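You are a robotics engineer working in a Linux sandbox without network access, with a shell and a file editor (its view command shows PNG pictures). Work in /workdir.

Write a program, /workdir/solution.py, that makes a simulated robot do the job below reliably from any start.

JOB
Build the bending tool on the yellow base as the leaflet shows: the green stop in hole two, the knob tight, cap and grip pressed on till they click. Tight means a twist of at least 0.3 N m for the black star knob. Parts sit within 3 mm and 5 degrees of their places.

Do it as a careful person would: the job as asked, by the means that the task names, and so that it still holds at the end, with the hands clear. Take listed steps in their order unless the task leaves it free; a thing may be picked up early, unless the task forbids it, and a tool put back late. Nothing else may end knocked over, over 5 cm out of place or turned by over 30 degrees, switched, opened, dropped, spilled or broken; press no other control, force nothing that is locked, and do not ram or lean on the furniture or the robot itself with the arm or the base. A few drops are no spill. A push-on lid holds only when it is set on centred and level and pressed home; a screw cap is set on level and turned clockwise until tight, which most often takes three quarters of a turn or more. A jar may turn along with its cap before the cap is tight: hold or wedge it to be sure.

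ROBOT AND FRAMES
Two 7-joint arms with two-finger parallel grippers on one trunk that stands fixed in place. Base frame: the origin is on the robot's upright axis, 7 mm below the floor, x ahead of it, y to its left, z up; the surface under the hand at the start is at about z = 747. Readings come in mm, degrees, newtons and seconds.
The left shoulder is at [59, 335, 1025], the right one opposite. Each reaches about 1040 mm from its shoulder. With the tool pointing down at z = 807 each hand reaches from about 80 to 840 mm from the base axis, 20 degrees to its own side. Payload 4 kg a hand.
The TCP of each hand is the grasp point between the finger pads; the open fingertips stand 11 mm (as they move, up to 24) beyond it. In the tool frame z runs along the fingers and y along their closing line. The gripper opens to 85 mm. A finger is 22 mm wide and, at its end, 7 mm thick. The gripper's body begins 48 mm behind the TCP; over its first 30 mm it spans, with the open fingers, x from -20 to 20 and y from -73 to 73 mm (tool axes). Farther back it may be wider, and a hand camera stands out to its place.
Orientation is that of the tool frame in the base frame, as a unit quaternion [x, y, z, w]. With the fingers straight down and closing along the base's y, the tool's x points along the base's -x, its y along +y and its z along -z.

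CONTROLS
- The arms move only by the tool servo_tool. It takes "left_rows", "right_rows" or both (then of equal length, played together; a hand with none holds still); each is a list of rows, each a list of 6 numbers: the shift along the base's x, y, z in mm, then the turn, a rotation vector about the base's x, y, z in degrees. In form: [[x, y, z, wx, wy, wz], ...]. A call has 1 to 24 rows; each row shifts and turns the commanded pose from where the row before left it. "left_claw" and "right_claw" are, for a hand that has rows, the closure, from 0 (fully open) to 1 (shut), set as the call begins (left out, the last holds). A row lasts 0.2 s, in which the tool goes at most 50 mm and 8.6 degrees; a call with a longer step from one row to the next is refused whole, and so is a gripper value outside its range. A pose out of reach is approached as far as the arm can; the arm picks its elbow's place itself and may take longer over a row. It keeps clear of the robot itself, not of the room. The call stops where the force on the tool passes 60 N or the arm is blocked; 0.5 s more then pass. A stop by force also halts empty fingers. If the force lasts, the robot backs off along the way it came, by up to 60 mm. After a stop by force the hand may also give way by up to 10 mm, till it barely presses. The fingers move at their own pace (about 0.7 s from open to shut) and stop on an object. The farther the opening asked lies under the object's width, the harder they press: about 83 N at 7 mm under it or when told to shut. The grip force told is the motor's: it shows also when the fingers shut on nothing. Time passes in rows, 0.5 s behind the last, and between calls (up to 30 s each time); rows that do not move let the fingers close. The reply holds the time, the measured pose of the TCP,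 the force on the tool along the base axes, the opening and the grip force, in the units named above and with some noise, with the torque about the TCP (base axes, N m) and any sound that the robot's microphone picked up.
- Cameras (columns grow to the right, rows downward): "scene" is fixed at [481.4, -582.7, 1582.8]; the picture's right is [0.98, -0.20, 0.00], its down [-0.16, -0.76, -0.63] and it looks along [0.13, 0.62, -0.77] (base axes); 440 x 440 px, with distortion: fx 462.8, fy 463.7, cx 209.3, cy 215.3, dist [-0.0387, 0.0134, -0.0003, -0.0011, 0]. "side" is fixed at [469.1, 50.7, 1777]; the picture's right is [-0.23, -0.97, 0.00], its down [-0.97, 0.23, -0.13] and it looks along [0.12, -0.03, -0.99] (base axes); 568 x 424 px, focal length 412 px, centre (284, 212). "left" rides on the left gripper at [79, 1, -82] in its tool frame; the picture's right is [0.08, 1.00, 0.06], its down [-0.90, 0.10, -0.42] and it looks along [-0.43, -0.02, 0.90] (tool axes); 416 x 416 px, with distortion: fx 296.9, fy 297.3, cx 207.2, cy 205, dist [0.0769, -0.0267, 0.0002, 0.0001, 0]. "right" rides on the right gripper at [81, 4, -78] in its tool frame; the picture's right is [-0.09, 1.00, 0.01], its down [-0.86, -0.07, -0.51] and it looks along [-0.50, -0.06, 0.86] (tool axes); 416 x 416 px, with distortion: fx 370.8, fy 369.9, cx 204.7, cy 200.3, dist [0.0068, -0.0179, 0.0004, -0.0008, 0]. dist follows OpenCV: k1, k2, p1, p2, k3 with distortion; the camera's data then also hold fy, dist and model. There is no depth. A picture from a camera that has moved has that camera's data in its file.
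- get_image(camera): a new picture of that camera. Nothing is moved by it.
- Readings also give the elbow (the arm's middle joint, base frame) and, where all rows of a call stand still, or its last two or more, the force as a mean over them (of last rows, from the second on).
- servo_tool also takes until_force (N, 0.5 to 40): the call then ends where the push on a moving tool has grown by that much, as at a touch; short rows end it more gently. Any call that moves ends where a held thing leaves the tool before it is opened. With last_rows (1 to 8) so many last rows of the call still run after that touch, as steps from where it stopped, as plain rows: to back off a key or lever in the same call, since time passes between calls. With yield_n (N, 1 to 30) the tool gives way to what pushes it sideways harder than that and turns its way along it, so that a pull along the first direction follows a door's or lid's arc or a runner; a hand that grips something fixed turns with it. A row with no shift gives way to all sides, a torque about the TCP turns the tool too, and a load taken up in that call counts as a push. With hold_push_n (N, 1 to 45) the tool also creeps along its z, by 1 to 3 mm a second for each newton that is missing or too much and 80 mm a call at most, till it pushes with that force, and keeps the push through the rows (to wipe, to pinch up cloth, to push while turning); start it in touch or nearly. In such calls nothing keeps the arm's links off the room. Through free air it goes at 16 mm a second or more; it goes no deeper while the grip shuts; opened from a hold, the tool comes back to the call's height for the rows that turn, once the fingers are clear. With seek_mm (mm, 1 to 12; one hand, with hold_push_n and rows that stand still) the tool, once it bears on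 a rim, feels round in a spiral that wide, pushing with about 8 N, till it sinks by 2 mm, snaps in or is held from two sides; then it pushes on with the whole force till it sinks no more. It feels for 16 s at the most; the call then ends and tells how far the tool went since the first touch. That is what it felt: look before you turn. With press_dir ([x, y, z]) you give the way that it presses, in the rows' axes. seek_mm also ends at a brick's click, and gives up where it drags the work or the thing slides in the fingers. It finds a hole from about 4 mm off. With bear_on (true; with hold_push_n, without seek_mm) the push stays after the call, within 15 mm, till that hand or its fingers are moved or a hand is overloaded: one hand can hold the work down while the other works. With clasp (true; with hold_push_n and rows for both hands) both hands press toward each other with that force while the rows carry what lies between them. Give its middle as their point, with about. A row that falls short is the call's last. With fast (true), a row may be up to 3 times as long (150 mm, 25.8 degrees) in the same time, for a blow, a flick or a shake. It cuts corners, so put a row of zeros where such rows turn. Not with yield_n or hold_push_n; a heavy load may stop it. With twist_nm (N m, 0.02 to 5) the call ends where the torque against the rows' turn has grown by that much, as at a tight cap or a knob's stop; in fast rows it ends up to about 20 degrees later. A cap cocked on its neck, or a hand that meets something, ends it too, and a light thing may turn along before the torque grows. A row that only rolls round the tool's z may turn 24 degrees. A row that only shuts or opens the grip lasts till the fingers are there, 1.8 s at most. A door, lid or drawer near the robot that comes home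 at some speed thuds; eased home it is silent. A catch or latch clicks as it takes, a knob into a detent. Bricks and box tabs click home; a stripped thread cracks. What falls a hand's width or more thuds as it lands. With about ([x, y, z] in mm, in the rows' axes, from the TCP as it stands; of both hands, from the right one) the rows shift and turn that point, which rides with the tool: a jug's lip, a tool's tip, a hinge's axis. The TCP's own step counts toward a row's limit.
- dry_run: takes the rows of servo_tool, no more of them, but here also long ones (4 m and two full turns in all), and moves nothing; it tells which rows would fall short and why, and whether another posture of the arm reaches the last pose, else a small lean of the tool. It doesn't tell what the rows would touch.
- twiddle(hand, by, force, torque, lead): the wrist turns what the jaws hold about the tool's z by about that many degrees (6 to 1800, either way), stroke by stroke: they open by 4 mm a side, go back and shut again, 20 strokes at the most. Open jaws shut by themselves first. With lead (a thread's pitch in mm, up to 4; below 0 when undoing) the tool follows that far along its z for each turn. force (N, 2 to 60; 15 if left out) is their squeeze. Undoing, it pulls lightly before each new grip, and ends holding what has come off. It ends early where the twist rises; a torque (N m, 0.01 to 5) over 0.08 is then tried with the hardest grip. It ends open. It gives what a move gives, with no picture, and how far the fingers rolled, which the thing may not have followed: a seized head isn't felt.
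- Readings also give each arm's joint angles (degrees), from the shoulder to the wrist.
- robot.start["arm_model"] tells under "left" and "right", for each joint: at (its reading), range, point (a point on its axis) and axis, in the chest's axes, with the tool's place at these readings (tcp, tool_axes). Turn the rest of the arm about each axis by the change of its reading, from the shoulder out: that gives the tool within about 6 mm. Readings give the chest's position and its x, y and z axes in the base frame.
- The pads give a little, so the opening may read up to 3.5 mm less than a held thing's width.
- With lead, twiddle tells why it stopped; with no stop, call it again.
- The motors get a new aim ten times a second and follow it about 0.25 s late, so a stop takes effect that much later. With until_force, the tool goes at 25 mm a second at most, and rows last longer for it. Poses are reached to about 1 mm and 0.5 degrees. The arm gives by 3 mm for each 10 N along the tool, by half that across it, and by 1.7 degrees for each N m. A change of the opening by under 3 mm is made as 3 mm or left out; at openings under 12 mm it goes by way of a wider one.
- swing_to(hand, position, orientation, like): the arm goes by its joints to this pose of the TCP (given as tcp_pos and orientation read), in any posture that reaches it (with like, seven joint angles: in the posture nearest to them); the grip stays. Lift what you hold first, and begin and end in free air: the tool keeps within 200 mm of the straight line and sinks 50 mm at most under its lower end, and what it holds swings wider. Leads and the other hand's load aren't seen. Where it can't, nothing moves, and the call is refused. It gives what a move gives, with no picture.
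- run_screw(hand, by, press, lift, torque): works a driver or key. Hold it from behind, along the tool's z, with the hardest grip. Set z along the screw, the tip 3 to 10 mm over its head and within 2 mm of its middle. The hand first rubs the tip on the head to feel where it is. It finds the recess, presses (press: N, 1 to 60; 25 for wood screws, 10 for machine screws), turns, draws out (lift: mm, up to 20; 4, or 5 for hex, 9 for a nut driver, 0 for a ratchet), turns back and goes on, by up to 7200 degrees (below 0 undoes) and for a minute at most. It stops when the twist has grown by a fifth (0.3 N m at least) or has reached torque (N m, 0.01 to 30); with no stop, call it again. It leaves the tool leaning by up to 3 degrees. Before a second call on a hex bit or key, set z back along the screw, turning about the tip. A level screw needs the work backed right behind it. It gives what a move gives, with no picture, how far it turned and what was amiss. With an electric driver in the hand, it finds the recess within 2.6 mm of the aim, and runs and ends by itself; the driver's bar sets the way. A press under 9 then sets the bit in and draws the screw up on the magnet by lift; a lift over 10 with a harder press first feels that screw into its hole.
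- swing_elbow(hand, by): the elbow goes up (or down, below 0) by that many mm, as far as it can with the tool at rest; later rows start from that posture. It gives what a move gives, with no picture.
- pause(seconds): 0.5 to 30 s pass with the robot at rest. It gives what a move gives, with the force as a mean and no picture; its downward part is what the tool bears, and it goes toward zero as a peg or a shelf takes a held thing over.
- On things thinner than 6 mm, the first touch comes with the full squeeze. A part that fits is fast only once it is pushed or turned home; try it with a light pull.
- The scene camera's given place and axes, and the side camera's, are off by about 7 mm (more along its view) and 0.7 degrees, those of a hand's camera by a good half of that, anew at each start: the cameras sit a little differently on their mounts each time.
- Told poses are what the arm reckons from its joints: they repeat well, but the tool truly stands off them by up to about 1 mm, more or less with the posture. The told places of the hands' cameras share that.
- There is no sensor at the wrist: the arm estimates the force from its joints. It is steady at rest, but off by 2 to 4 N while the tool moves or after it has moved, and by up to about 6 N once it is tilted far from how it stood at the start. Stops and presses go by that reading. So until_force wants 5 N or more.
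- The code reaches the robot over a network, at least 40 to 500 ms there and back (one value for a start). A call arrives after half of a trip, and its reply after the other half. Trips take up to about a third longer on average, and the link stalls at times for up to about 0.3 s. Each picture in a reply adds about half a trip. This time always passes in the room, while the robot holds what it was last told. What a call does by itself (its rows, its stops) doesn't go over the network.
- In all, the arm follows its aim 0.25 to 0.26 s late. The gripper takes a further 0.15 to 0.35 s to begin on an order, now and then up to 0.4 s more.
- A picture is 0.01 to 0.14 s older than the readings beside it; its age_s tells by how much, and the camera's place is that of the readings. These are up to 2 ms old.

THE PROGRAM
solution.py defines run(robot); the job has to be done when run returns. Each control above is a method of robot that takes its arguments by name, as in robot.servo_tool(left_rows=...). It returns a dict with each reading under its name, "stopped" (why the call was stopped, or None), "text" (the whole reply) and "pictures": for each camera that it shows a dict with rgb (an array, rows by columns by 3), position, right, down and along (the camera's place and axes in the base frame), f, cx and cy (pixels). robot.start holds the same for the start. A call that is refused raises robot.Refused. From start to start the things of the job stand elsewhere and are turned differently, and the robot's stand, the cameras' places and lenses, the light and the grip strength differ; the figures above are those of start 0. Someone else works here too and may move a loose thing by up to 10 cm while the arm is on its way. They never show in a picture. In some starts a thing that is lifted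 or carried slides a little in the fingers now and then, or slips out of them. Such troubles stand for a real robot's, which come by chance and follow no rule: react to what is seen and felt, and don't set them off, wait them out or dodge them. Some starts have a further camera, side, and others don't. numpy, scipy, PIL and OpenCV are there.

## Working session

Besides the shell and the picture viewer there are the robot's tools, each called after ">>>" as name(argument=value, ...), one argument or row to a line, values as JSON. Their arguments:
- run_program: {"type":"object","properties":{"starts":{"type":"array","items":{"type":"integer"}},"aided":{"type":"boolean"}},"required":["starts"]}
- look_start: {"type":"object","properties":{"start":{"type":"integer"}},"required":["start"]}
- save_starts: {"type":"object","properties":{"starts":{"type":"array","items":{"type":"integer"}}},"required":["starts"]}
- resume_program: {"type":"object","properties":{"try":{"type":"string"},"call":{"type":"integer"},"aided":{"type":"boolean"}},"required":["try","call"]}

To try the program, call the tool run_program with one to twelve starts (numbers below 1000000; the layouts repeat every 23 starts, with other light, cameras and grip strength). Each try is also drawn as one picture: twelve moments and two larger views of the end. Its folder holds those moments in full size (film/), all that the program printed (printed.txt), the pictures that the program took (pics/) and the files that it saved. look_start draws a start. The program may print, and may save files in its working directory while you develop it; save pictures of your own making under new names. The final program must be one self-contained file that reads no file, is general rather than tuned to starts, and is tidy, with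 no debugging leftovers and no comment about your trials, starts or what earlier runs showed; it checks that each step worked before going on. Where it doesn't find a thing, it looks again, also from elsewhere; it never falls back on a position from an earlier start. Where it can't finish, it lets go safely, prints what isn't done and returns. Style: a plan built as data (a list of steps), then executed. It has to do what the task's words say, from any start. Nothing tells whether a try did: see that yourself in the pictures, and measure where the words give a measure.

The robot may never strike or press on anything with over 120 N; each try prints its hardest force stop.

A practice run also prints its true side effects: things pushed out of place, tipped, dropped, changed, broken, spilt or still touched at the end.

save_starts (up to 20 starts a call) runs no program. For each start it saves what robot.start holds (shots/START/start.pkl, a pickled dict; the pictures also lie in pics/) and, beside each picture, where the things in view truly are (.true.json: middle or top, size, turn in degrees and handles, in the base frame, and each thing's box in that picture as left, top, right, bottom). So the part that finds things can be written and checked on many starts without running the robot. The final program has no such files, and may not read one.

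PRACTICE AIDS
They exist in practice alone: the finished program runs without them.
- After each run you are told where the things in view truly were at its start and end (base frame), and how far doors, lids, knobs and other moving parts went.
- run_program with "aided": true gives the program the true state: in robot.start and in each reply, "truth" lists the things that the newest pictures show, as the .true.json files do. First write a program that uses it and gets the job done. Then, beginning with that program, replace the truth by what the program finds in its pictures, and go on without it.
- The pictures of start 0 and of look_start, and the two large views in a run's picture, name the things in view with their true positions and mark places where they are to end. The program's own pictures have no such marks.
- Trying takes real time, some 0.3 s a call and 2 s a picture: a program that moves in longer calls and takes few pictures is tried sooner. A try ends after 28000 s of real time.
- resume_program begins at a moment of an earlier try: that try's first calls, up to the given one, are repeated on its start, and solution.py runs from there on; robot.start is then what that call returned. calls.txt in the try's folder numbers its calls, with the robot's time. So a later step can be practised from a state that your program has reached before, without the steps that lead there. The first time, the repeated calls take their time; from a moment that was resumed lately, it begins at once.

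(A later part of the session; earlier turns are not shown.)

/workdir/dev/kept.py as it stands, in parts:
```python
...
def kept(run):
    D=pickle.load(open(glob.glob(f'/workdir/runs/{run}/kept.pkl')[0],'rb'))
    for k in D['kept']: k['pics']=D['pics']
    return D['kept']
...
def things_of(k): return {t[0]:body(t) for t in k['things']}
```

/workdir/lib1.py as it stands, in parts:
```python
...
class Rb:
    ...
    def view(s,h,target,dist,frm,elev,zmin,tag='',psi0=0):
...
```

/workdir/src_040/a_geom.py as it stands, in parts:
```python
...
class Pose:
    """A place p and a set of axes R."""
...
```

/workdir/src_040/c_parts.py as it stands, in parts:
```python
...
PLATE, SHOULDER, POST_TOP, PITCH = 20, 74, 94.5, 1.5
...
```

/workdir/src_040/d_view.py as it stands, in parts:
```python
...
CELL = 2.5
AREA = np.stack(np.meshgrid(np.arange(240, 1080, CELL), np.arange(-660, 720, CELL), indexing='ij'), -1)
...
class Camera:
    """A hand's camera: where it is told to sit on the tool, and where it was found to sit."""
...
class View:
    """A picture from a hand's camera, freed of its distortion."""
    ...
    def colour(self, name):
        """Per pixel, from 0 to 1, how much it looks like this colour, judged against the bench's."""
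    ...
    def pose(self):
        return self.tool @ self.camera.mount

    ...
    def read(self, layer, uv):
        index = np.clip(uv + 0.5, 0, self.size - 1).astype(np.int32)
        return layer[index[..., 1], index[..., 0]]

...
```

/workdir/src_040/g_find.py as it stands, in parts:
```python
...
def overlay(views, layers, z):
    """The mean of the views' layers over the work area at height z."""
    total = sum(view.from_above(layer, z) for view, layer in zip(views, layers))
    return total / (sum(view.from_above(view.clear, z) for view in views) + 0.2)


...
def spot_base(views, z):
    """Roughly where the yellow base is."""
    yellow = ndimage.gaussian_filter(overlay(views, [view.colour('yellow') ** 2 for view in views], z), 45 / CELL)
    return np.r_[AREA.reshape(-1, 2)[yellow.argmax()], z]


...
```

```bash
cd /workdir && cat src/g_find.py
```

```text
# ---------------------------------------------------------------- finding things

# How a thing may lie: the tilt of its axis, its height over the bench, and the turns worth trying.
ONCE, ROUND, FINE = (0,), range(0, 360, 12), range(0, 360, 4)
USUAL_WAYS = {
    'holder': [(0, 0, FINE[:45])], 'rest': [(0, 0, FINE[:45])], 'stand': [(0, 0, FINE[:45])],
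    'ring': [(0, 8, ONCE), (0, 2, ONCE)], 'washer': [(0, 8, ONCE), (0, 2, ONCE)], 'lever': [(3, 2, FINE)],
    'die': [(0, 0, ONCE)], 'knob': [(0, 0, ROUND[:5])], 'pin': [(0, 1, ONCE)], 'roller': [(0, 0, ONCE)],
    'cap': [(0, 0, ONCE)], 'grip': [(90, 0, ROUND[:15])], 'stop': [(0, 0, ONCE)],
}
LYING = {'lever': 4.7, 'die': 90, 'knob': 90, 'pin': 103.5, 'roller': 90, 'cap': 90, 'grip': 90, 'stop': 90}
TUMBLED_WAYS = {
    'die': [(90, 0, ROUND[:15])], 'knob': [(180, 0, ROUND[:5]), (59, 0, ROUND), (90, 0, ROUND)],
    'pin': [(103.5, 0, ROUND)], 'roller': [(90, 0, ROUND[:15])], 'cap': [(90, 0, ROUND[:15])],
    'grip': [(0, 0, ONCE), (180, 0, ONCE)], 'stop': [(90, 0, ROUND), (180, 0, ONCE)],
    'lever': [(85, 0, FINE), (-85, 0, FINE)],
}


def all_ways(name):
    """How a part may lie after a fall, on the bench or on the base."""
    ways = USUAL_WAYS[name] + TUMBLED_WAYS.get(name, [])
    return list(dict.fromkeys(ways + [(tilt, PLATE, yaws) for tilt, _, yaws in ways]))


def least_score(name):
    return {'pin': 0.16, 'rest': 0.16, 'roller': 0.25}.get(name, 0.33)


def laid(name, scale, tilt, yaw, spot):
    """The thing with its middle over the spot and its lowest point at the spot's height.
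    A large tilt of the lever is onto its edge."""
    tilted = turn(4 * Y) @ turn(tilt * X) if name == 'lever' and abs(tilt) > 20 else turn(tilt * Y)
    body = Body(name, Pose(R=turn(yaw * UP) @ tilted), 1.0 if name == 'stand' else scale)
    return body.at(body.pose.shifted(spot - np.r_[body.middle[:2], body.bottom]))


def overlay(views, layers, z):
    """The mean of the views' layers over the work area at height z."""
    total = sum(view.from_above(layer, z) for view, layer in zip(views, layers))
    return total / (sum(view.from_above(view.clear, z) for view in views) + 0.2)


def edginess(views, z):
    return overlay(views, [cv2.blur(np.abs(view.grain) * view.clear, (21, 21)) * view.clear for view in views], z)


def footprint(body):
    cells = np.rint((body.skin - body.middle)[:, :2] / CELL).astype(int)
    half = np.abs(cells).max(0) + 2
    mask = np.zeros(2 * half + 1, np.float32)
    mask[tuple((cells + half).T)] = 1
    mask = cv2.morphologyEx(mask, cv2.MORPH_CLOSE, np.ones((3, 3)))
    return mask / mask.sum()


def cells_under(bodies, level=-np.inf):
    """Where in the work area these bodies reach above the level."""
    mask = np.zeros(AREA.shape[:2], np.uint8)
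    for body in bodies:
        for solid in body.shape.solids:
            rims = body.point([[*xy, z] for xy in solid.ring for z in (solid.z0, solid.z1)])
            if rims[:, 2].max() > level:
                cells = np.rint((rims[:, :2] - AREA[0, 0]) / CELL)[:, ::-1]
                cv2.fillConvexPoly(mask, cv2.convexHull(cells.astype(np.int32)), 1)
    return mask > 0


def edge_scores(body, views, shifts=np.zeros((1, 3))):
    """How well the body's edges show in the views, for each of these small shifts of it."""
    total, weight = np.zeros(len(shifts)), 0.3
    for view in views:
        if view.sees(body):
            points, ways = body.edges(view.pose.p)
            points, ways = (a[::len(a) // 70 + 1] for a in (points, ways))
            along = unit(view.project(points + 0.1 * ways) - view.project(points)) @ [1, -1j]
            uv = view.project(points + shifts[:, None])
            clear = view.read(view.clear, uv)
            total += np.mean((view.read(view.grain, uv) * along ** 2).real * clear, 1)
            weight += clear.mean(1)
    return total / weight


def scan(body, views, merit):
    """Tries the body on all cells of some merit; gives (score, merit, body) for the best of each patch."""
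    cells = np.argwhere(merit > 0)
    patches = (cells // 20) @ [1000, 1]
    for patch in np.unique(patches):
        index = tuple(cells[patches == patch].T)
        shifts = np.c_[AREA[index] - body.middle[:2], np.zeros(len(index[0]))]
        centre = shifts.mean(0)
        scores = edge_scores(body.at(body.pose.shifted(centre)), views, shifts - centre) * merit[index]
        yield scores.max(), merit[index][scores.argmax()], body.at(body.pose.shifted(shifts[scores.argmax()]))


def grooves(grip, views):
    """How plainly the grooves, 7 mm apart, show on the half taken for the grip's open end."""
    heights, total = np.arange(9.5, 30.5, 0.5), 0
    for view in views:
        facing = bearing(grip.local(view.pose.p)) + np.arange(-45, 46, 5)
        uv = view.project(grip.point(13 * heading(facing) + heights[:, None, None] * UP))
        if view.read(view.clear, uv).all():
            light = view.read(view.tint, uv)[..., 0].mean(1)
            light -= np.polyval(np.polyfit(heights, light, 2), heights)
            total += abs(light @ np.exp(2j * np.pi * heights / 7))
    return total


def socket(cap, views):
    """How plainly a hole shows in the face taken for the cap's open end."""
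    hole = Body('hole', cap.pose, cap.scale, Shape(rod(8, -0.5, 0.5)))
    return sum(ramp(cap.pose.axis @ unit(cap.pose.p - view.pose.p), 0.15, 0.5) * (edge_scores(hole, [view])[0] - 0.25)
               for view in views)


def fit_lying(body, views, roll=0, pitch=0, others=()):
    return fit(body, views, (5, 5, 3), (roll, pitch, 8), others, (7, 5, 3, 2.5), Pose(body.middle, turn(body.pose.yaw * UP)))


def fit_lever(lever, views):
    """Fits the loose lever; its spigot tells best how far it has rolled."""
    def rolled(angle):
        return lever.at(lever.pose.turned(angle * lever.pose.R[:, 0], lever.point(LEVER_TOP * UP)))

    def merit(seen, share):
        return share + edge_scores(Body('spigot', seen.pose, seen.scale, Shape(seen.shape.prisms[2])), views)[0]

    lever, _ = fit_lying(lever, views, 6, 6)
    lever, _ = max((fit_lying(rolled(angle), views, 6, 6) for angle in range(-20, 21, 10)), key=lambda pair: merit(*pair))
    roll = np.degrees(lever.pose.R[2, 1])
    return fit_lying(rolled(-roll), views, 0, 6) if abs(roll) < 2.2 else fit_lying(lever, views, 6, 6)


def slant(body):
    """How far the body is tilted from the nearest way in which it would rest by itself."""
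    return min(abs(angle_between(body.pose.axis, UP) - tilt) for tilt, _, _ in all_ways(body.name))


def tumbled(part):
    """Whether the part lies otherwise than it usually does."""
    tilt = angle_between(part.pose.axis, UP)
    return min(tilt, abs(tilt - USUAL_WAYS[part.name][0][0])) > (45 if part.name == 'lever' else 4)


def fit_loose(body, views, props=()):
    """Fits a thing that lies loose, seen from several sides; it may lean on one of the props."""
    views = [view for view in views if view.sees(body)]
    if body.name == 'lever':
        return fit_lever(body, views)
    props = [prop for prop in props if gap(body, prop) < 10]
    body, share = fit_lying(body, views, others=props)
    if props:
        guesses = [body.at(body.pose.turned(angle * heading(side), body.middle).shifted(angle / 5 * UP))
                   for angle in (12, 35) for side in range(0, 360, 45)]
        leaning, more = max((fit_lying(guess, views, 12, 12, props) for guess in guesses), key=lambda pair: pair[1])
        if slant(body) > 1 or slant(leaning) > 5 and more > share + 0.08 and min(gap(leaning, prop) for prop in props) < 4:
            body, share = leaning, more
    if body.name == 'cap' or body.name == 'grip' and abs(body.pose.axis[2]) < 0.8:
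        reverse = body.at(body.pose.turned(180 * body.pose.R[:, 1], body.middle))
        body = max(body, reverse, key=lambda way: (socket if body.name == 'cap' else grooves)(way, views))
        return fit_lying(body, views, others=props)
    return body, share


def fit_held(part, view, play=10):
    """Fits the load as it may have slid along the pads by up to the play. The lever may also have tipped;
    of the small parts only the slide across the line of sight can be told."""
    slides = np.arange(-play, play + 0.1, 0.5)
    if part.name == 'lever':
        frame = Pose(part.point(BALANCE), part.pose.R)
        shifts, tips = [(x, 0, z / 2) for x in slides[slides < 4][::2] for z in slides[slides < 6][::3]], np.arange(-6, 10, 0.75)
        freedom = (0.2 + play / 5, 0.2, 0.2 + play / 5), (0, 3, 0.3)
    else:
        frame, shifts, tips, freedom = view.sightline, slides[:, None] * X, ONCE, ((2, 0.2, 0), (0, 0, 0))
    shifts = np.array(shifts) @ frame.R.T
    guesses = [part.pose.turned(tip * frame.R[:, 1], frame.p) for tip in tips]
    scores = np.array([edge_scores(part.at(guess), [view], shifts) - norm(shifts) / 50 for guess in guesses])
    which, shift = np.unravel_index(scores.argmax(), scores.shape)
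    return fit(part.at(guesses[which].shifted(shifts[shift])), [view], *freedom, reaches=(4, 3, 2.5), frame=frame)


def reddest_turn(lever, views, shifts=np.zeros((1, 3))):
    """The turn about its hub with which the lever, at any of these shifts, covers most of the red in the views."""
    layers = [view.colour('red') for view in views]

    def redness(angle):
        skin = lever.at(lever.pose.turned(angle * UP, lever.pose.p)).skin[::5] + shifts[:, None]
        return np.max(sum(view.read(layer, view.project(skin)).sum(1) for view, layer in zip(views, layers)))

    return max(range(-180, 180, 2), key=redness)


def fit_on_seat(part, entry, views, others):
    """Fits a part that is on its seat, or up to entry above it."""
    lifts, yaws, droops, tilt = np.arange(0, entry, 1.5)[:, None] * UP, ROUND[:5] if part.name == 'knob' else ONCE, ONCE, 0
    if part.name == 'lever':
        yaws, droops, tilt = reddest_turn(part, views, lifts[::5]) + np.arange(-8, 8.1, 0.8), range(1, 15, 2), 2
    guesses = [part.at(part.pose @ Pose(R=turn(yaw * UP) @ turn(droop * Y))) for yaw in yaws for droop in droops]
    scores = np.array([edge_scores(guess, views, lifts) - lifts[:, 2] / 1000 for guess in guesses])
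    which, lift = np.unravel_index(scores.argmax(), scores.shape)
    return fit(guesses[which].at(guesses[which].pose.shifted(lifts[lift])), views, (1, 1, 3), (tilt, tilt, 5), others, (7, 5, 3, 2.5))


def fit_hanging(base, views):
    """Fits the lever as it hangs aslant from the thread of the post."""
    def turned_to_red(lever):
        return lever.at(lever.pose.turned(reddest_turn(lever, views) * UP, lever.pose.p))

    guesses = [Body('lever', Pose(base.point((SHOULDER + droop / 5) * UP), turn(droop * Y)), base.scale) for droop in range(17, 38, 4)]
    return max((fit_loose(turned_to_red(guess), views) for guess in guesses), key=lambda pair: pair[1])


def candidates(name, ways, views, base, known, clutter):
    """The likeliest poses of the thing around the base, each as (score, body). A lost part is sought with a map
    of the clutter, where it is less likely to be; it may lean on something, and steel may mirror the dark."""
    bench, found, best, lost = base.pose.p[2], [], [], clutter is not None
    mirroring = 0.8 * (lost and COLOURS[name] == 'steel')
    layers = [np.maximum(view.colour(COLOURS[name]), mirroring * view.colour('black')) for view in views]
    trust = ramp(norm(AREA - base.pose.p[:2]), 700, 390)
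    seen = (trust > 0.45) & (sum(view.from_above(view.clear, bench) for view in views) > 1.5)
    if lost:
        trust *= 1.25 - 0.5 * ndimage.binary_dilation(clutter | cells_under(known, bench + 2), iterations=3)
    for tilt, height, yaws in ways:
        free = seen & ~cells_under([body for body in known if COLOURS.get(body.name) != 'wood'], bench + height + 3)
        bodies = [laid(name, base.scale, tilt, yaw, (bench + height) * UP) for yaw in yaws]
        z = np.median(bodies[0].skin[:, 2])
        colour, edgy = overlay(views, layers, z) * free, edginess(views, z)
        masks = [footprint(body) for body in bodies]
        covers = [cv2.filter2D(np.float32(colour), -1, mask) for mask in masks]
        least = 0.2
        if len(yaws) > 5 and COLOURS[name] != 'steel':
            least = np.maximum(0.4, 0.9 * ndimage.maximum_filter(np.max(covers, 0), max(masks[0].shape) // 2))
        for body, mask, cover in zip(bodies, masks, covers):
            if (cover > least).any():
                likely = (cover > least) & (cv2.filter2D(edgy, -1, mask) > 0.08)
                found += scan(body, views, np.sqrt(cover * likely) * trust)
    for _, merit, body in sorted(found, key=lambda item: -item[0]):
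        if len(best) < 6 + 4 * lost and all(norm(body.pose.p - other.pose.p) > 15 for _, other in best):
            best.append((merit, body))
    for merit, guess in best:
        body, share = fit_loose(guess, views, known if lost else ())
        resting = lost or ramp(min(abs(body.bottom - bench - height) for _, height, _ in ways), 9, 2)
        yield merit * resting * np.sqrt(share * max(0, edge_scores(body, views)[0])), body


def gap(a, b):
    return cKDTree(b.skin).query(a.skin[::3])[0].min()


def overlap(a, b):
    """Whether two bodies take up much of the same room."""
    def inside(body, other):
        points = other.local(body.skin[::5])
        return np.any([s.covers(points[:, :2]) & (points[:, 2] > s.z0 + 1) & (points[:, 2] < s.z1 - 1)
                       for s in other.shape.solids], 0).mean()
    return max(inside(a, b), inside(b, a)) > 0.15 or \
        ('wood' not in (COLOURS.get(a.name), COLOURS.get(b.name)) and norm((a.middle - b.middle)[:2]) < 14)


def find_things(ways, views, base, known, clutter=None):
    """Finds the things named in ways beside the known bodies; where two claim a place, the likelier gets it."""
    claims = [claim for name in ways for claim in candidates(name, ways[name], views, base, known, clutter)]
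    found = {}
    for score, body in sorted(claims, key=lambda claim: -claim[0]):
        if body.name not in found and score > least_score(body.name) \
                and not any(overlap(body, other) for other in [*known, *found.values()]):
            found[body.name] = body
            body.score = score  # DEV
    return found


def spot_base(views, z):
    """Roughly where the yellow base is."""
    yellow = ndimage.gaussian_filter(overlay(views, [view.colour('yellow') ** 2 for view in views], z), 45 / CELL)
    return np.r_[AREA.reshape(-1, 2)[yellow.argmax()], z]


def measure_base(spot, views):
    """The base as seen from near by; None if that isn't the base."""
    prisms = SHAPES['base'].prisms
    views = [view for view in views if view.read(view.clear, view.project(spot))]
    disc = calibrate(Body('base', Pose(spot - PLATE * UP), 1.0, Shape(*prisms[:3])), views, (24, 24, 16, 12, 8, 6))
    marks = Body('base', disc.pose, disc.scale, Shape(*prisms[3:9]))
    pose = max((Pose(disc.pose.p, turn(yaw * UP)) for yaw in FINE), key=lambda p: edge_scores(marks.at(p), views[-8:])[0])
    base = calibrate(Body('base', pose, disc.scale), views, (8, 6, 4, 3, 2.5, 2.5))
    return base if edge_scores(marks.at(base.pose), views)[0] > 0.5 else None


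def find_leaflet(views, base):
    """The leaflet, which leans back behind the base and about square to it."""
    offset = (AREA - base.pose.p[:2]) @ base.pose.R[:2, :2]
    behind = 1.0 * (np.abs(offset - [30, 280]) < [130, 70]).all(2)
    guesses = [Body('leaflet', Pose(base.pose.p, turn(yaw * UP) @ base.pose.R @ turn(60 * X)), 1.0)
               for yaw in np.arange(-6, 6.1, 1.5)]
    _, _, leaflet = max((hit for guess in guesses for hit in scan(guess, views, behind)), key=lambda hit: hit[0])
    return fit(leaflet, views, (5, 5, 0), (0, 0, 2), reaches=(8, 6, 4, 3), frame=Pose(leaflet.pose.p))[0]
```

```bash
cd /workdir && cat dev/tail.py && cat build.sh lg sm && ls dev runs | tr '\n' ' '
```

```text
# ---- development harness
import pickle, time, traceback
np.set_printoptions(precision=2, suppress=True, linewidth=220)
TRUE_NAMES={'bar stop':'stop','thrust ring':'ring','bending lever':'lever','forming die':'die','thick washer':'washer','roller pin':'pin','steel roller':'roller','black star knob':'knob','pin cap':'cap','lever grip':'grip'}
DEV=dict(truth={},kept=[],calls=0,t=0,pics={})
LOG=open('log.txt','w') if __name__!='__main__' else None
def log(*a): print(f"[{DEV['calls']} {DEV['t']:.0f}s]",*[f'{x:.2f}' if isinstance(x,(float,np.floating)) else x for x in a],file=LOG,flush=True)
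def off(b,R=np.eye(3)):
    t=DEV['truth'].get(b.name)
    if t is None: return ''
    return f"err {np.round((b.middle-t['centre'])@R,1)} tilt {t.get('tilt')}"
def mark(job,step):
    log('== step',len(job.done),step.part); keep('mark',job,[]); DEV['kept'][-1].update(clutter=np.packbits(job.clutter),lost=dict(job.lost))
def describe(t,part):
    if not t.side: return 'none'
    a,b=part.pose@t.hold,t.target@t.hold
    return f"{t.side} cost {t.cost:.2f} pick yaw {a.yaw:.0f} slant {angle_between(a.axis,-UP):.0f} {np.round(posture(t.side,a))} place {np.round(t.target.p)} yaw {b.yaw:.0f} slant {angle_between(b.axis,-UP):.0f} {np.round(posture(t.side,b))}"
def plain(b): return b and (b.name,b.pose.p,b.pose.R,b.scale)
def keep(tag,job,views,body=None):
    DEV['kept'].append(dict(tag=tag,call=DEV['calls'],things=[plain(b) for b in job.things.values()],body=plain(body),load=plain(job.hand.load),side=job.hand.side,done=list(job.done),truth=dict(DEV['truth']),
        views=[(v.number,[s for s,h in job.hands.items() if h.camera is v.camera][0],v.opening) for v in views],
        cams={s:(h.camera.told.p,h.camera.told.R,h.camera.mount.p,h.camera.mount.R,np.median(h.camera.casts,0)) for s,h in job.hands.items()}))
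_view_init=View.__init__
def _init(self,picture,camera,opening):
    _view_init(self,picture,camera,opening); self.number=DEV['calls']; DEV['pics'][self.number]={k:v for k,v in picture.items() if k!='rgb'}
    DEV['pics'][self.number]['png']=cv2.imencode('.png',picture['rgb'])[1]
View.__init__=_init
class Spy:
    def __init__(s,r): s.r=r; s.start=r.start; s.Refused=r.Refused
    def __getattr__(s,n):
        def call(**k):
            o=getattr(s.r,n)(**k); DEV['calls']+=1; DEV['t']=o.get('t',DEV['t'])
            if n=='get_image':
                for t in o.get('truth') or []:
                    if t['name'] in TRUE_NAMES: DEV['truth'][TRUE_NAMES[t['name']]]=t
            st=o.get('stopped')
            if st and 'asked' not in st:
                h='left' if 'left hand' in st else 'right'; log('!! stopped',st,*[o.get(h+'_'+n) for n in ('tcp_pos','ft_force','torque','joint angles')])
            if o.get('heard'): log('!! heard',o['heard'])
            if n!='dry_run' and 'out of reach' in o['text']: log('!! reach',[l for l in o['text'].split('\n') if 'reach' in l or 'joint angles' in l])
            return o
        return call
_run=run
def restore(robot,run,call):
    k=[k for k in pickle.load(open(f'/workdir/runs/{run}/kept.pkl','rb'))['kept'] if k['tag']=='mark' and k['call']==call][0]
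    job=Job(robot); job.things={n:Body(n,Pose(p,R),s) for n,p,R,s in k['things']}; job.done=k['done']; job.lost=k['lost']; job.hand=job.hands[k['side']]
    job.clutter=np.unpackbits(k['clutter'])[:AREA[...,0].size].reshape(AREA.shape[:2])>0; DEV['calls']+=call
    for s,c in k['cams'].items(): h=job.hands[s]; h.camera.told=Pose(c[0],c[1]); h.camera.mount=Pose(c[2],c[3]); h.camera.casts=[c[4]]*50
    return job
def run(robot):
    t=time.process_time()
    try: _run(Spy(robot))
    except Exception: log(traceback.format_exc()); print(traceback.format_exc()[-150:])
    log('cpu',time.process_time()-t)
    pickle.dump(dict(kept=DEV['kept'],pics=DEV['pics']),open('kept.pkl','wb'))
#!/bin/sh
# build.sh [extra.py]: concatenates the sources (and an optional development tail) into solution.py
cd /workdir && cat src/*.py $1 > solution.py && python -m py_compile solution.py
#!/bin/sh
# lg RUN FROM TO [exclude-regex]: condensed log between two call numbers
awk -v a=$2 -v b=$3 '{c=substr($1,2)+0; if ($1 !~ /^\[/ || (c>=a && c<=b)) print}' /workdir/runs/$1/log.txt | grep -Ev "${4:-zzzz}" | sed -E 's/ +/ /g; s/\[ /[/g; s/ \]/]/g; s/^\[([0-9]+) [0-9]+s\]/\1/; s/; the commanded pose is now the measured one//g' | cut -c1-${W:-170}
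#!/bin/sh
# sm RUNPREFIX: the notable lines of each start's log
for d in /workdir/runs/$1_*; do r=$(basename $d); echo "## $r $(grep cpu $d/log.txt)"; /workdir/lg $r 0 9999 | grep -E "SETB|!! (st|re|heard t|heard c)|HEAVY|heel|SLID|poke (1|6|15) |aside|found|askew|Error|File|press\+" | cut -c1-${W:-120}; done
dev: cal1.pkl cal10.pkl cal11.pkl cal12.pkl cal13.pkl cal14.pkl cal2.pkl cal4.pkl cal5.pkl cal6.pkl cal7.pkl cal8.pkl cal9.pkl cams.pkl cams2.pkl collect.py common.py drops.py ed.py exp_lib.py geo.py geo1.py geo2.py geo3.py geo4.py grips.py kept.py load.py mc.py mkres.sh mkthings.py see.py slides.py t1.py t10.py t11.py t12.py t13.py t14.py t2.py t3.py t4.py t5.py t6.py t7.py t8.py t9.py t_fk.py t_hold.py t_lev.py t_mom.py t_search.py tail.py things0.pkl things1.pkl things10.pkl things11.pkl things12.pkl things13.pkl things14.pkl things15.pkl things16.pkl things17.pkl things18.pkl things19.pkl things2.pkl things20.pkl things21.pkl things22.pkl things23.pkl things25.pkl things26.pkl things27.pkl things28.pkl things29.pkl things3.pkl things31.pkl things32.pkl things34.pkl things35.pkl things36.pkl things4.pkl things5.pkl things6.pkl things7.pkl things8.pkl things9.pkl x_block.py x_drop.py x_edge.py x_res.py  runs: 003_start0 004_start0 005_start0 007_start0 008_start0 009_start0 010_start0 011_start0 012_start0 013_start0 014_start0 015_start0 016_start1 016_start2 017_start10 017_start11 017_start12 017_start13 017_start14 017_start3 017_start4 017_start5 017_start6 017_start7 017_start8 017_start9 018_start1 019_start1 019_start2 019_start5 019_start9 020_start5 021_start5 022_start5 023_start1 023_start2 023_start5 023_start9 024_start1 024_start10 024_start2 024_start9 025_start0 025_start1 025_start11 025_start12 025_start13 025_start14 025_start3 025_start4 025_start5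 025_start6 025_start7 025_start8 026_start13 026_start14 026_start4 026_start5 026_start6 026_start7 026_start8 027_start6 028_start6 029_start5 030_start4 031_start7 032_start14 032_start4 032_start5 032_start6 032_start7 032_start8 033_start15 033_start16 033_start17 033_start18 033_start19 033_start20 033_start21 033_start22 033_start7 034_start1 034_start10 034_start12 034_start17 034_start22 034_start7 035_start22 035_start23 035_start25 035_start26 035_start27 035_start28 035_start29 035_start31 035_start32 035_start34 035_start35 035_start36 036_start17 036_start22 036_start23 036_start28 036_start29 036_start30 036_start33 036_start37 036_start38 036_start39 036_start41 036_start42 037_start34 038_start34 039_start34 040_start34 041_start43 041_start44 041_start45 041_start47 041_start48 041_start49 041_start50 041_start54 041_start55 
```

```bash
cd /workdir && cat src/d_view.py src/e_fit.py
```

```text
# ---------------------------------------------------------------- pictures

CELL = 2.5
AREA = np.stack(np.meshgrid(np.arange(240, 1080, CELL), np.arange(-660, 720, CELL), indexing='ij'), -1)


def fingertip(opening):
    """How far the fingertips stand beyond the TCP at this opening."""
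    return np.sqrt(57.15 ** 2 - (opening / 2 - 5.5) ** 2) - 33.2


def pads(opening):
    """The finger pads as a body in the tool frame."""
    corners = [(fingertip(opening) - 4, -7, -90), (fingertip(opening) - 4, 7, 0)]
    outline = np.vstack([4 * heading(a + np.arange(0, 91, 15.))[:, :2] + (u, v) for u, v, a in corners]
                        + [[fingertip(opening) - 37.5, v] for v in (11, -11)])
    shape = Shape(Prism(outline, opening / 2, opening / 2 + 6.5, bevel=0),
                  Prism(outline, -opening / 2 - 6.5, -opening / 2, bevel=0))
    return Body('pads', Pose(R=np.c_[UP, X, Y]), 1.0, shape)


class Body:
    """A shape with a pose and a size."""

    def __init__(self, name, pose, scale, shape=None):
        self.name, self.pose, self.scale = name, pose, scale
        self.shape = shape or SHAPES[name]

    def at(self, pose):
        return Body(self.name, pose, self.scale, self.shape)

    def point(self, local):
        return self.pose(np.asarray(local, float) * self.scale)

    @property
    def middle(self):
        return self.point(self.shape.middle)

    @property
    def skin(self):
        return self.point(self.shape.skin)

    def bottom(self):
        return self.skin[:, 2].min()

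    def local(self, points):
        return self.pose.inv()(points) / self.scale

    def edges(self, eye):
        points, ways = self.shape.edges(self.local(eye))
        return self.point(points), ways @ self.pose.R.T

    def hides(self, points, eye):
        return self.shape.hides(self.local(points), self.local(eye))


class Camera:
    """A hand's camera: where it is told to sit on the tool, and where it was found to sit."""

    def __init__(self, picture, tool):
        self.told = self.mount = tool.inv() @ camera_pose(picture)
        self.casts = []


def camera_pose(picture):
    axes = np.c_[picture['right'], picture['down'], picture['along']]
    return Pose(picture['position'], Rotation.from_matrix(axes).as_matrix())


class View:
    """A picture from a hand's camera, freed of its distortion."""

    def __init__(self, picture, camera, opening):
        self.camera, self.opening = camera, opening
        self.tool = camera_pose(picture) @ camera.told.inv()
        self.focal = np.array([picture['f'], picture.get('fy', picture['f'])])
        self.middle = np.array([picture['cx'], picture['cy']])
        self.size = np.array(picture['rgb'].shape[1::-1])
        self.lens = np.vstack([np.c_[np.diag(self.focal), self.middle], UP])
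        distortion = np.array(picture.get('dist', np.zeros(5)), float)
        u, v = cv2.initUndistortRectifyMap(self.lens, distortion, None, self.lens, tuple(self.size), cv2.CV_32FC1)
        straight = cv2.remap(np.float32(picture['rgb']), u, v, cv2.INTER_CUBIC, borderMode=cv2.BORDER_REPLICATE)
        self.rgb = cv2.GaussianBlur(np.clip(straight, 0, 255), (0, 0), 0.8)
        self.framed = (np.minimum(u, v) > 2) & (u < self.size[0] - 3) & (v < self.size[1] - 3)
        self.framed[[0, -1]] = self.framed[:, [0, -1]] = False
        self.mask_fingers()
        self.grain = self.edge_directions()
        self.tint = np.log(self.rgb + 8) @ np.float32([[1 / 3, 1, 0], [1 / 3, -1, 1], [1 / 3, 0, -1]])
        self.usual = np.median(self.tint[self.clear][::7], 0)
        camera.casts.append(self.usual[1:])

    def colour(self, name):
        """Per pixel, from 0 to 1, how much it looks like this colour, judged against the bench's."""
        light, red, yellow = np.moveaxis(self.tint - np.float32([self.usual[0], *np.median(self.camera.casts, 0)]), 2, 0)
        return self.clear * {
            'black': lambda: ramp(light, -0.2, -0.55) * ramp(np.hypot(red + 0.1, yellow + 0.1), 0.4, 0.25),
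            'steel': lambda: ramp(red + yellow, -0.03, -0.13) * ramp(red + yellow, -0.7, -0.5) * ramp(light, -0.8, -0.5),
            'wood': lambda: ramp(red + yellow, 0.05, 0.18) * ramp(red, 0.35, 0.25),
            'yellow': lambda: ramp(yellow, 0.1, 0.4) * ramp(np.abs(red - 0.15), 0.4, 0.25),
            'red': lambda: ramp(red, 0.25, 0.45) * ramp(yellow - red, 0.1, -0.1),
            'green': lambda: ramp(red, -0.15, -0.35) * ramp(yellow, -0.15, 0),
            'blue': lambda: ramp(yellow, -0.25, -0.4) * ramp(red, -0.1, -0.2),
        }[name]()

    def edge_directions(self):
        """Per pixel a complex number: its angle is twice the edge's, its size near 1 on a clear edge."""
        du, dv = (cv2.Sobel(self.rgb, cv2.CV_32F, *order) / 8 for order in ((1, 0), (0, 1)))
        faint = 0.015 * (norm(self.rgb) + 30)
        grain = np.sum((dv - 1j * du) ** 2, 2) / (np.sum(du ** 2 + dv ** 2, 2) + faint ** 2)
        return grain.astype(np.complex64)

    @property
    def pose(self):
        return self.tool @ self.camera.mount

    @property
    def sightline(self):
        """A frame between the pads whose z points away from the camera."""
        return self.tool @ Pose(15 * UP, turn(swing(UP, 15 * UP - self.camera.mount.p)))

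    def pixels(self, in_camera):
        return in_camera[..., :2] / np.maximum(in_camera[..., 2:], 1) * self.focal + self.middle

    def project(self, points):
        return self.pixels(self.pose.inv()(points))

    def read(self, layer, uv):
        index = np.clip(uv + 0.5, 0, self.size - 1).astype(np.int32)
        return layer[index[..., 1], index[..., 0]]

    def sees(self, body):
        """The share of the body that is in the picture and not behind the fingers."""
        skin = body.shape.skin
        return self.read(self.clear, self.project(body.point(skin[::len(skin) // 60]))).mean()

    def from_above(self, layer, z):
        """The layer as it would look laid over the work area at height z."""
        to_camera = self.pose.inv()
        plane = np.c_[CELL * to_camera.R[:, 1], CELL * to_camera.R[:, 0], to_camera([*AREA[0, 0], z])]
        return cv2.warpPerspective(np.float32(layer), self.lens @ plane, AREA.shape[1::-1],
                                   flags=cv2.INTER_LINEAR | cv2.WARP_INVERSE_MAP)

    def mask_fingers(self, margin=1.2):
        clear = self.framed.astype(np.uint8)
        half, tip = self.opening / 2, fingertip(self.opening)
        boxes = (((-11, 11), (half, half + 6.5), (tip - 38, tip)),
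                 ((-8, 8), (half + 6, half + 14), (tip - 45, tip - 4)),
                 ((-20, 20), (min(half + 4, 20), max(half + 25, 62)), (-70, tip - 40)),
                 ((-36, 36), (0, 45), (-80, -56)))
        for side, box in itertools.product((1, -1), boxes):
            corners = np.array(list(itertools.product(*(np.array(box) + [-margin, margin])))) * [1, side, 1]
            cv2.fillConvexPoly(clear, cv2.convexHull(np.int32(np.rint(self.project(self.tool(corners))))), 0)
        self.clear = clear.astype(bool)

    def find_edges(self, points, ways, reach, mask):
        """For each edge point: how many pixels off the picture's edge lies, how sure that is, and how
        the pixel moves across the edge as the point moves."""
        pose = self.pose
        q = pose.inv()(points)
        uv = self.pixels(q)
        along = unit(self.project(points + 0.1 * ways) - uv)
        across = along[:, ::-1] * [1, -1]
        steps = np.arange(-reach - 1, reach + 1.01, 0.5)
        profile = 0
        for side in (-1, 0, 1):
            at = np.float32((uv + side * along)[:, None] + across[:, None] * steps[:, None])
            profile += cv2.remap(self.rgb, at[..., 0], at[..., 1], cv2.INTER_LINEAR, borderMode=cv2.BORDER_REPLICATE) / 3
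        slope = norm(profile[:, 2:] - profile[:, :-2]) / (norm(profile.mean(1))[:, None] + 30)
        before, peak, after, steps = slope[:, :-2], slope[:, 1:-1], slope[:, 2:], steps[2:-2]
        merit = peak * np.exp(-(steps / reach) ** 2) * (peak >= before) * (peak >= after) * self.read(mask, at[:, 2:-2])
        best = np.arange(len(uv)), merit.argmax(1)
        before, peak, after = before[best], peak[best], after[best]
        offset = steps[best[1]] + np.clip(0.25 * (before - after) / np.minimum(before - 2 * peak + after, -1e-6), -1, 1)
        weight = peak ** 2 / (peak ** 2 + 0.035 ** 2) * (merit[best] > 0) * self.read(mask, uv)
        gain = across * self.focal / np.maximum(q[:, 2:], 1)
        gain = np.c_[gain, -np.sum(gain * q[:, :2], 1) / np.maximum(q[:, 2], 1)]
        return offset, weight, gain @ pose.R.T


# ---------------------------------------------------------------- fitting shapes to pictures

def visible_edges(body, view, others=()):
    eye = view.pose.p
    points, ways = body.edges(eye)
    seen = view.read(view.framed, view.project(points))
    for other in others:
        seen[seen] = ~other.hides(points[seen], eye)
    return points[seen], ways[seen]


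def robust_step(rows, offsets, weights, spread, drift, reach):
    """The step that best explains the offsets; drift is the way already gone, spread its likely size."""
    rows, offsets, weights = np.vstack(rows), np.concatenate(offsets), np.concatenate(weights)
    prior = 1 / np.maximum(spread, 1e-5) ** 2
    step = np.zeros(rows.shape[1])
    for width in np.array([1, 0.5, 0.3, 0.25]) * reach:
        weighted = rows.T * (weights / (1 + ((offsets - rows @ step) / width) ** 2))
        step = np.linalg.solve(weighted @ rows + np.diag(prior), weighted @ offsets - prior * drift)
    return step


def fit(body, views, shift, tilt=(0, 0, 0), others=(), reaches=(5, 4, 3, 2.5), frame=None):
    """Moves the body until its edges lie on those in the views. shift and tilt are how far it is likely
    to be off along and about the axes of the frame. Gives the body and the share of its edges found."""
    frame = frame or body.pose
    drift, share = np.zeros(6), 0.0
    for reach in reaches:
        rows, offsets, weights, count = [], [], [], 0
        pivot = frame(drift[:3])
        for view in views:
            points, ways = visible_edges(body, view, others)
            if len(points):
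                offset, weight, gain = view.find_edges(points, ways, reach, view.clear)
                rows.append(np.c_[gain @ frame.R, np.radians(np.cross(points - pivot, gain)) @ frame.R])
                offsets.append(offset)
                weights.append(weight)
                count += view.read(view.clear, view.project(points)).sum()
        if count < 10:
            return body, 0.0
        step = robust_step(rows, offsets, weights, np.r_[shift, tilt], drift, reach)
        drift += step
        body = body.at(body.pose.turned(frame.R @ step[3:], pivot).shifted(frame.R @ step[:3]))
        left = np.concatenate(offsets) - np.vstack(rows) @ step
        share = np.sum(np.concatenate(weights) * np.exp(-(left / 1.2) ** 2)) / count
    return body, share


def calibrate(base, views, reaches):
    """Fits the base's pose and size, and with them the cameras' mounts, to the base and the fingers."""
    cameras = list(dict.fromkeys(view.camera for view in views))
    spread = np.r_[50, 50, 50, 30, 0.1, np.tile([5, 5, 5, 0.6, 0.6, 0.6], len(cameras)), np.full(3 * len(views), 0.25)]
    first_view = 5 + 6 * len(cameras)
    drift = np.zeros(len(spread))
    for reach in reaches:
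        rows, offsets, weights = [], [], []
        for k, view in enumerate(views):
            fingers = pads(view.opening)
            mount, own = 5 + 6 * cameras.index(view.camera), first_view + 3 * k
            for body, mask in ((base, view.clear), (fingers.at(view.tool @ fingers.pose), view.framed)):
                points, ways = visible_edges(body, view)
                if len(points) < 10:
                    continue
                offset, weight, gain = view.find_edges(points, ways, reach, mask)
                row = np.zeros((len(points), len(spread)))
                row[:, mount:mount + 3] = -gain @ view.tool.R
                row[:, mount + 3:mount + 6] = -np.radians(np.cross(points - view.tool.p, gain)) @ view.tool.R
                if body is base:
                    arm = points - base.pose.p
                    row[:, :3] = row[:, own:own + 3] = gain
                    row[:, 3], row[:, 4] = np.radians(np.cross(arm, gain)[:, 2]), np.sum(arm * gain, 1)
                rows.append(row)
                offsets.append(offset)
                weights.append(weight if body is base else weight * 0.2)
        step = robust_step(rows, offsets, weights, spread, drift, reach)
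        drift[:first_view] += step[:first_view]
        base = base.at(base.pose.turned(step[3] * UP, base.pose.p).shifted(step[:3]))
        base.scale *= 1 + step[4]
        for camera, change in zip(cameras, step[5:first_view].reshape(-1, 6)):
            camera.mount = Pose(change[:3], turn(change[3:])) @ camera.mount
        for view in views:
            view.mask_fingers()
    return base
```

```bash
cd /workdir && ./lg 041_start45 0 260 | head -20; ls runs/041_start45 | head; ls runs/041_start45/pics | head -100 | tr '\n' ' '; cat dev/kept.py; cat dev/t11.py
```

```text
0 FAULTS {'knob': 'lie', 'cap': 'flip', 'ring': 'drop', 'lever': 'drop', 'grip': 'drop', 'die': 'drop'}
2 UNWIND left [-15.5 17.9 23.4 83.6 -7.3 80. 9.2]
3 parked left [-48.9 19.3 -24.1 82.4 7.9 80. -5.4]
32 parked right [-45. 18.6 -18.6 82.8 6. 79.4 -3.5]
74 parked left [-53.5 20.7 -31.4 82. 10.7 80.6 -8.]
75 SETBACK the yellow base was not found 
104 parked right [-45. 18.5 -18.5 82.5 5.8 79.7 -3.6]
147 parked left [-52.8 20.3 -30.3 82.3 10.3 80.1 -8.]
161 SETBACK the yellow base was not found 
190 parked right [-62.1 23.3 -45.5 81.9 16.8 81.6 -13.4]
235 parked left [-55.2 20.7 -33.5 82.1 11. 80.3 -8.6]
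249 base [608.04 -32.76 745.06] -94.06 0.99 base 0.00 leaflet 0.00 lever 0.70 ring 0.66 grip 0.64 die 0.62 washer 0.61 holder 0.60 cap 0.59 stop 0.56 knob 0.53 roller 0.5
249 == step 0 ring
256 locate ring [659.56 224.97 752.56] [0.25 -0.79 -1.26] 0.00 0.80 [0.81] err [0.6 -0. -0.5] tilt 0
256 fit ring left cost 0.70 pick yaw 38 slant 12 [573. 38. 34. 48. 77.] place [608. -33. 773.] yaw -19 slant 12 [604. 37. 25. 47. 33.]
257 parked right [-70.6 29.8 -64.5 81.4 26.9 85.3 -23.2]
calls.txt
film
film.png
kept.pkl
log.txt
pics
printed.txt
solution.py
000_left.json 000_left.png 000_right.json 000_right.png 000_scene.json 000_scene.png 000_side.json 000_side.png 009_right.json 009_right.png 012_right.json 012_right.png 016_right.json 016_right.png 019_right.json 019_right.png 023_right.json 023_right.png 026_right.json 026_right.png 030_right.json 030_right.png 033_right.json 033_right.png 037_right.json 037_right.png 043_left.json 043_left.png 047_left.json 047_left.png 050_left.json 050_left.png 054_left.json 054_left.png 057_left.json 057_left.png 061_left.json 061_left.png 064_left.json 064_left.png 068_left.json 068_left.png 071_left.json 071_left.png 076_left.json 076_left.png 079_left.json 079_left.png 083_left.json 083_left.png 086_left.json 086_left.png 094_right.json 094_right.png 097_right.json 097_right.png 101_right.json 101_right.png 104_right.json 104_right.png 1078_right.json 1078_right.png 1082_right.json 1082_right.png 1085_right.json 1085_right.png 1089_right.json 1089_right.png 108_right.json 108_right.png 1092_right.json 1092_right.png 1096_right.json 1096_right.png 1099_right.json 1099_right.png 1105_left.json 1105_left.png 1108_left.json 1108_left.png 1112_left.json 1112_left.png 1116_left.json 1116_left.png 111_right.json 111_right.png 1121_left.json 1121_left.png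 1124_left.json 1124_left.png 1127_left.json 1127_left.png 1137_left.json 1137_left.png 1140_left.json 1140_left.png 1144_left.json 1144_left.png 1148_left.json 1148_left.png exec(open('/workdir/dev/common.py').read())
def body(t): return t and Body(t[0],Pose(t[1],t[2]),t[3])
def kept(run):
    D=pickle.load(open(glob.glob(f'/workdir/runs/{run}/kept.pkl')[0],'rb'))
    for k in D['kept']: k['pics']=D['pics']
    return D['kept']
def views_of(k):
    cams={}
    for s,c in k['cams'].items():
        cam=cams[s]=Camera.__new__(Camera); cam.told=Pose(c[0],c[1]); cam.mount=Pose(c[2],c[3]); cam.casts=[c[4]]*50
    return [View(dict(k['pics'][n],rgb=cv2.imdecode(k['pics'][n]['png'],1)),cams[s],o) for n,s,o in k['views']]
def things_of(k): return {t[0]:body(t) for t in k['things']}
# stock-taking margins
exec(open('/workdir/dev/kept.py').read())
import os
for d in sorted(sum((glob.glob('/workdir/runs/'+a) for a in sys.argv[1:]),[])):
    run=os.path.basename(d); k=[k for k in kept(run) if k['tag']=='stock']
    if not k: continue
    k=k[0]; V=views_of(k); T=things_of(k); out=[]; z=T['base'].pose.p[2]
    C={n:sorted(candidates(n,USUAL_WAYS[n],V,T['base'],[T['base'],T['leaflet']],None),key=lambda c:-c[0]) for n in USUAL_WAYS}
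    at=lambda b,m: norm((b.middle-k['truth'][m]['centre'])[:2])<8
    for n in USUAL_WAYS:
        if n not in STEPS:
            s,b=C[n][0] if C[n] else (0,T['base'])
            if s<0.42: out.append(f'{n} {s:.2f} z{b.bottom-z:.0f}')
            continue
        good,b=max([c for c in C[n] if at(c[1],n)],key=lambda c:c[0],default=(0,T['base'])); bad=max([s for s,b in C[n] if not at(b,n)],default=0)
        rival=max([(s,m) for m in C if m!=n and m in STEPS for s,b in C[m] if at(b,n)],default=(0,''))
        if good<least_score(n)+0.08 or bad>good-0.1 or rival[0]>good-0.1: out.append(f'{n} {good:.2f} z{b.bottom-z:.0f} bad {bad:.2f} rival {rival[1]} {rival[0]:.2f}')
    print(run,' | '.join(out),flush=True)
```

```bash
cd /workdir && export OMP_NUM_THREADS=1 && cat dev/common.py && cat > dev/t15.py <<'E'
# replays the first take_stock of a run
exec(open('/workdir/dev/kept.py').read())
def stock_views(run,lo=0):
    K=kept(run); k=K[0]; pics=k['pics']
    cams={}
    for s,c in k['cams'].items():
        cam=cams[s]=Camera.__new__(Camera); cam.told=cam.mount=Pose(c[0],c[1]); cam.casts=[]
    fs={}
    for n,s,o in k['views']: fs[pics[n]['f']]=s; op=o
    V=[]
    for n in sorted(pics)[lo:lo+26]:
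        v=View(dict(pics[n],rgb=cv2.imdecode(pics[n]['png'],1)),cams[fs[pics[n]['f']]],op); v.number=n; V.append(v)
    return V,things_of(k)
if __name__=='__main__' and len(sys.argv)>2:
  V,T=stock_views(sys.argv[1],int(sys.argv[2]))
  print([v.number for v in V])
  spot=spot_base(V[:18],742+PLATE); print(spot,T['base'].pose.p)
  yellow = overlay(V[:18], [view.colour('yellow') ** 2 for view in V[:18]], 762)
  rgb=np.dstack([overlay(V[:18],[v.rgb[...,c]*v.clear for v in V[:18]],762) for c in range(3)])
  g=ndimage.gaussian_filter(yellow,45/CELL)
  im=np.vstack([rgb[::-1,::-1],np.dstack([yellow[::-1,::-1]*255]*3)])
  cv2.imwrite('pics/m.png',cv2.resize(np.clip(im,0,255).astype(np.uint8)[...,::-1],None,fx=1.6,fy=1.6))
  print(g.max(), g[tuple(np.rint((T['base'].pose.p[:2]-AREA[0,0])/CELL).astype(int))])
E
python dev/t15.py 041_start45 0
```

```text
import glob,pickle,sys,time
for f in sorted(glob.glob('/workdir/src/*.py')): exec(compile(open(f).read(),f,'exec'))
np.set_printoptions(precision=2,suppress=True,linewidth=200)
NAMES={'bar stop':'stop','thrust ring':'ring','bending lever':'lever','forming die':'die','thick washer':'washer','roller pin':'pin','steel roller':'roller','black star knob':'knob','pin cap':'cap','lever grip':'grip'}
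def tcp(st,h): return Pose(st[h+'_tcp_pos'],Rotation.from_quat(st[h+'_orientation']).as_matrix())
def draw(bodies,v,size=330,pad=8,gamma=.7):
    if not isinstance(bodies,list): bodies=[bodies]
    uvs=[v.project(b.edges(v.pose.p)[0]) for b in bodies]
    if pad is None: c=v.size/2; k=size/v.size[0]
    else: uv=np.clip(np.vstack(uvs),0,416); c=(uv.max(0)+uv.min(0))/2; k=size/(np.ptp(uv,axis=0).max()+2*pad)
    M=np.array([[k,0,size/2-k*c[0]],[0,k,size/2-k*c[1]]]); im=cv2.warpAffine((255*(v.rgb/255.)**gamma).astype(np.uint8),M,(size,size),flags=cv2.INTER_CUBIC)
    for uv,col in zip(uvs,itertools.cycle([(255,0,255),(0,255,255),(0,255,0)])):
        for q,ok in zip((uv-c)*k+size/2,v.read(v.clear,uv)): cv2.circle(im,tuple(int(x) for x in np.clip(np.rint(q),-9999,9999)),0 if pad is None else 1,col if ok else (90,90,255),-1)
    return im
def show(ims,cols,f='/workdir/pics/m.png'):
    ims=ims+[ims[0]*0]*(-len(ims)%cols)
    cv2.imwrite(f,np.vstack([np.hstack(ims[i:i+cols]) for i in range(0,len(ims),cols)])[...,::-1])
def label(im,t):
    im=np.ascontiguousarray(im); cv2.putText(im,t,(3,14),0,.45,(0,0,0),3); cv2.putText(im,t,(3,14),0,.45,(255,255,255),1); return im
def corr(c):
    d=c.mount@c.told.inv(); return np.r_[d.p,turn_vector(d.R)]
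[7, 10, 13, 16, 19, 22, 25, 28, 31, 36, 39, 42, 45, 48, 51, 54, 57, 60, 64, 67, 70, 73, 79, 82, 85, 88]
[1077.5  135.   762. ] [608.04 -32.76 745.06]
0.58598137 0.5522053
```

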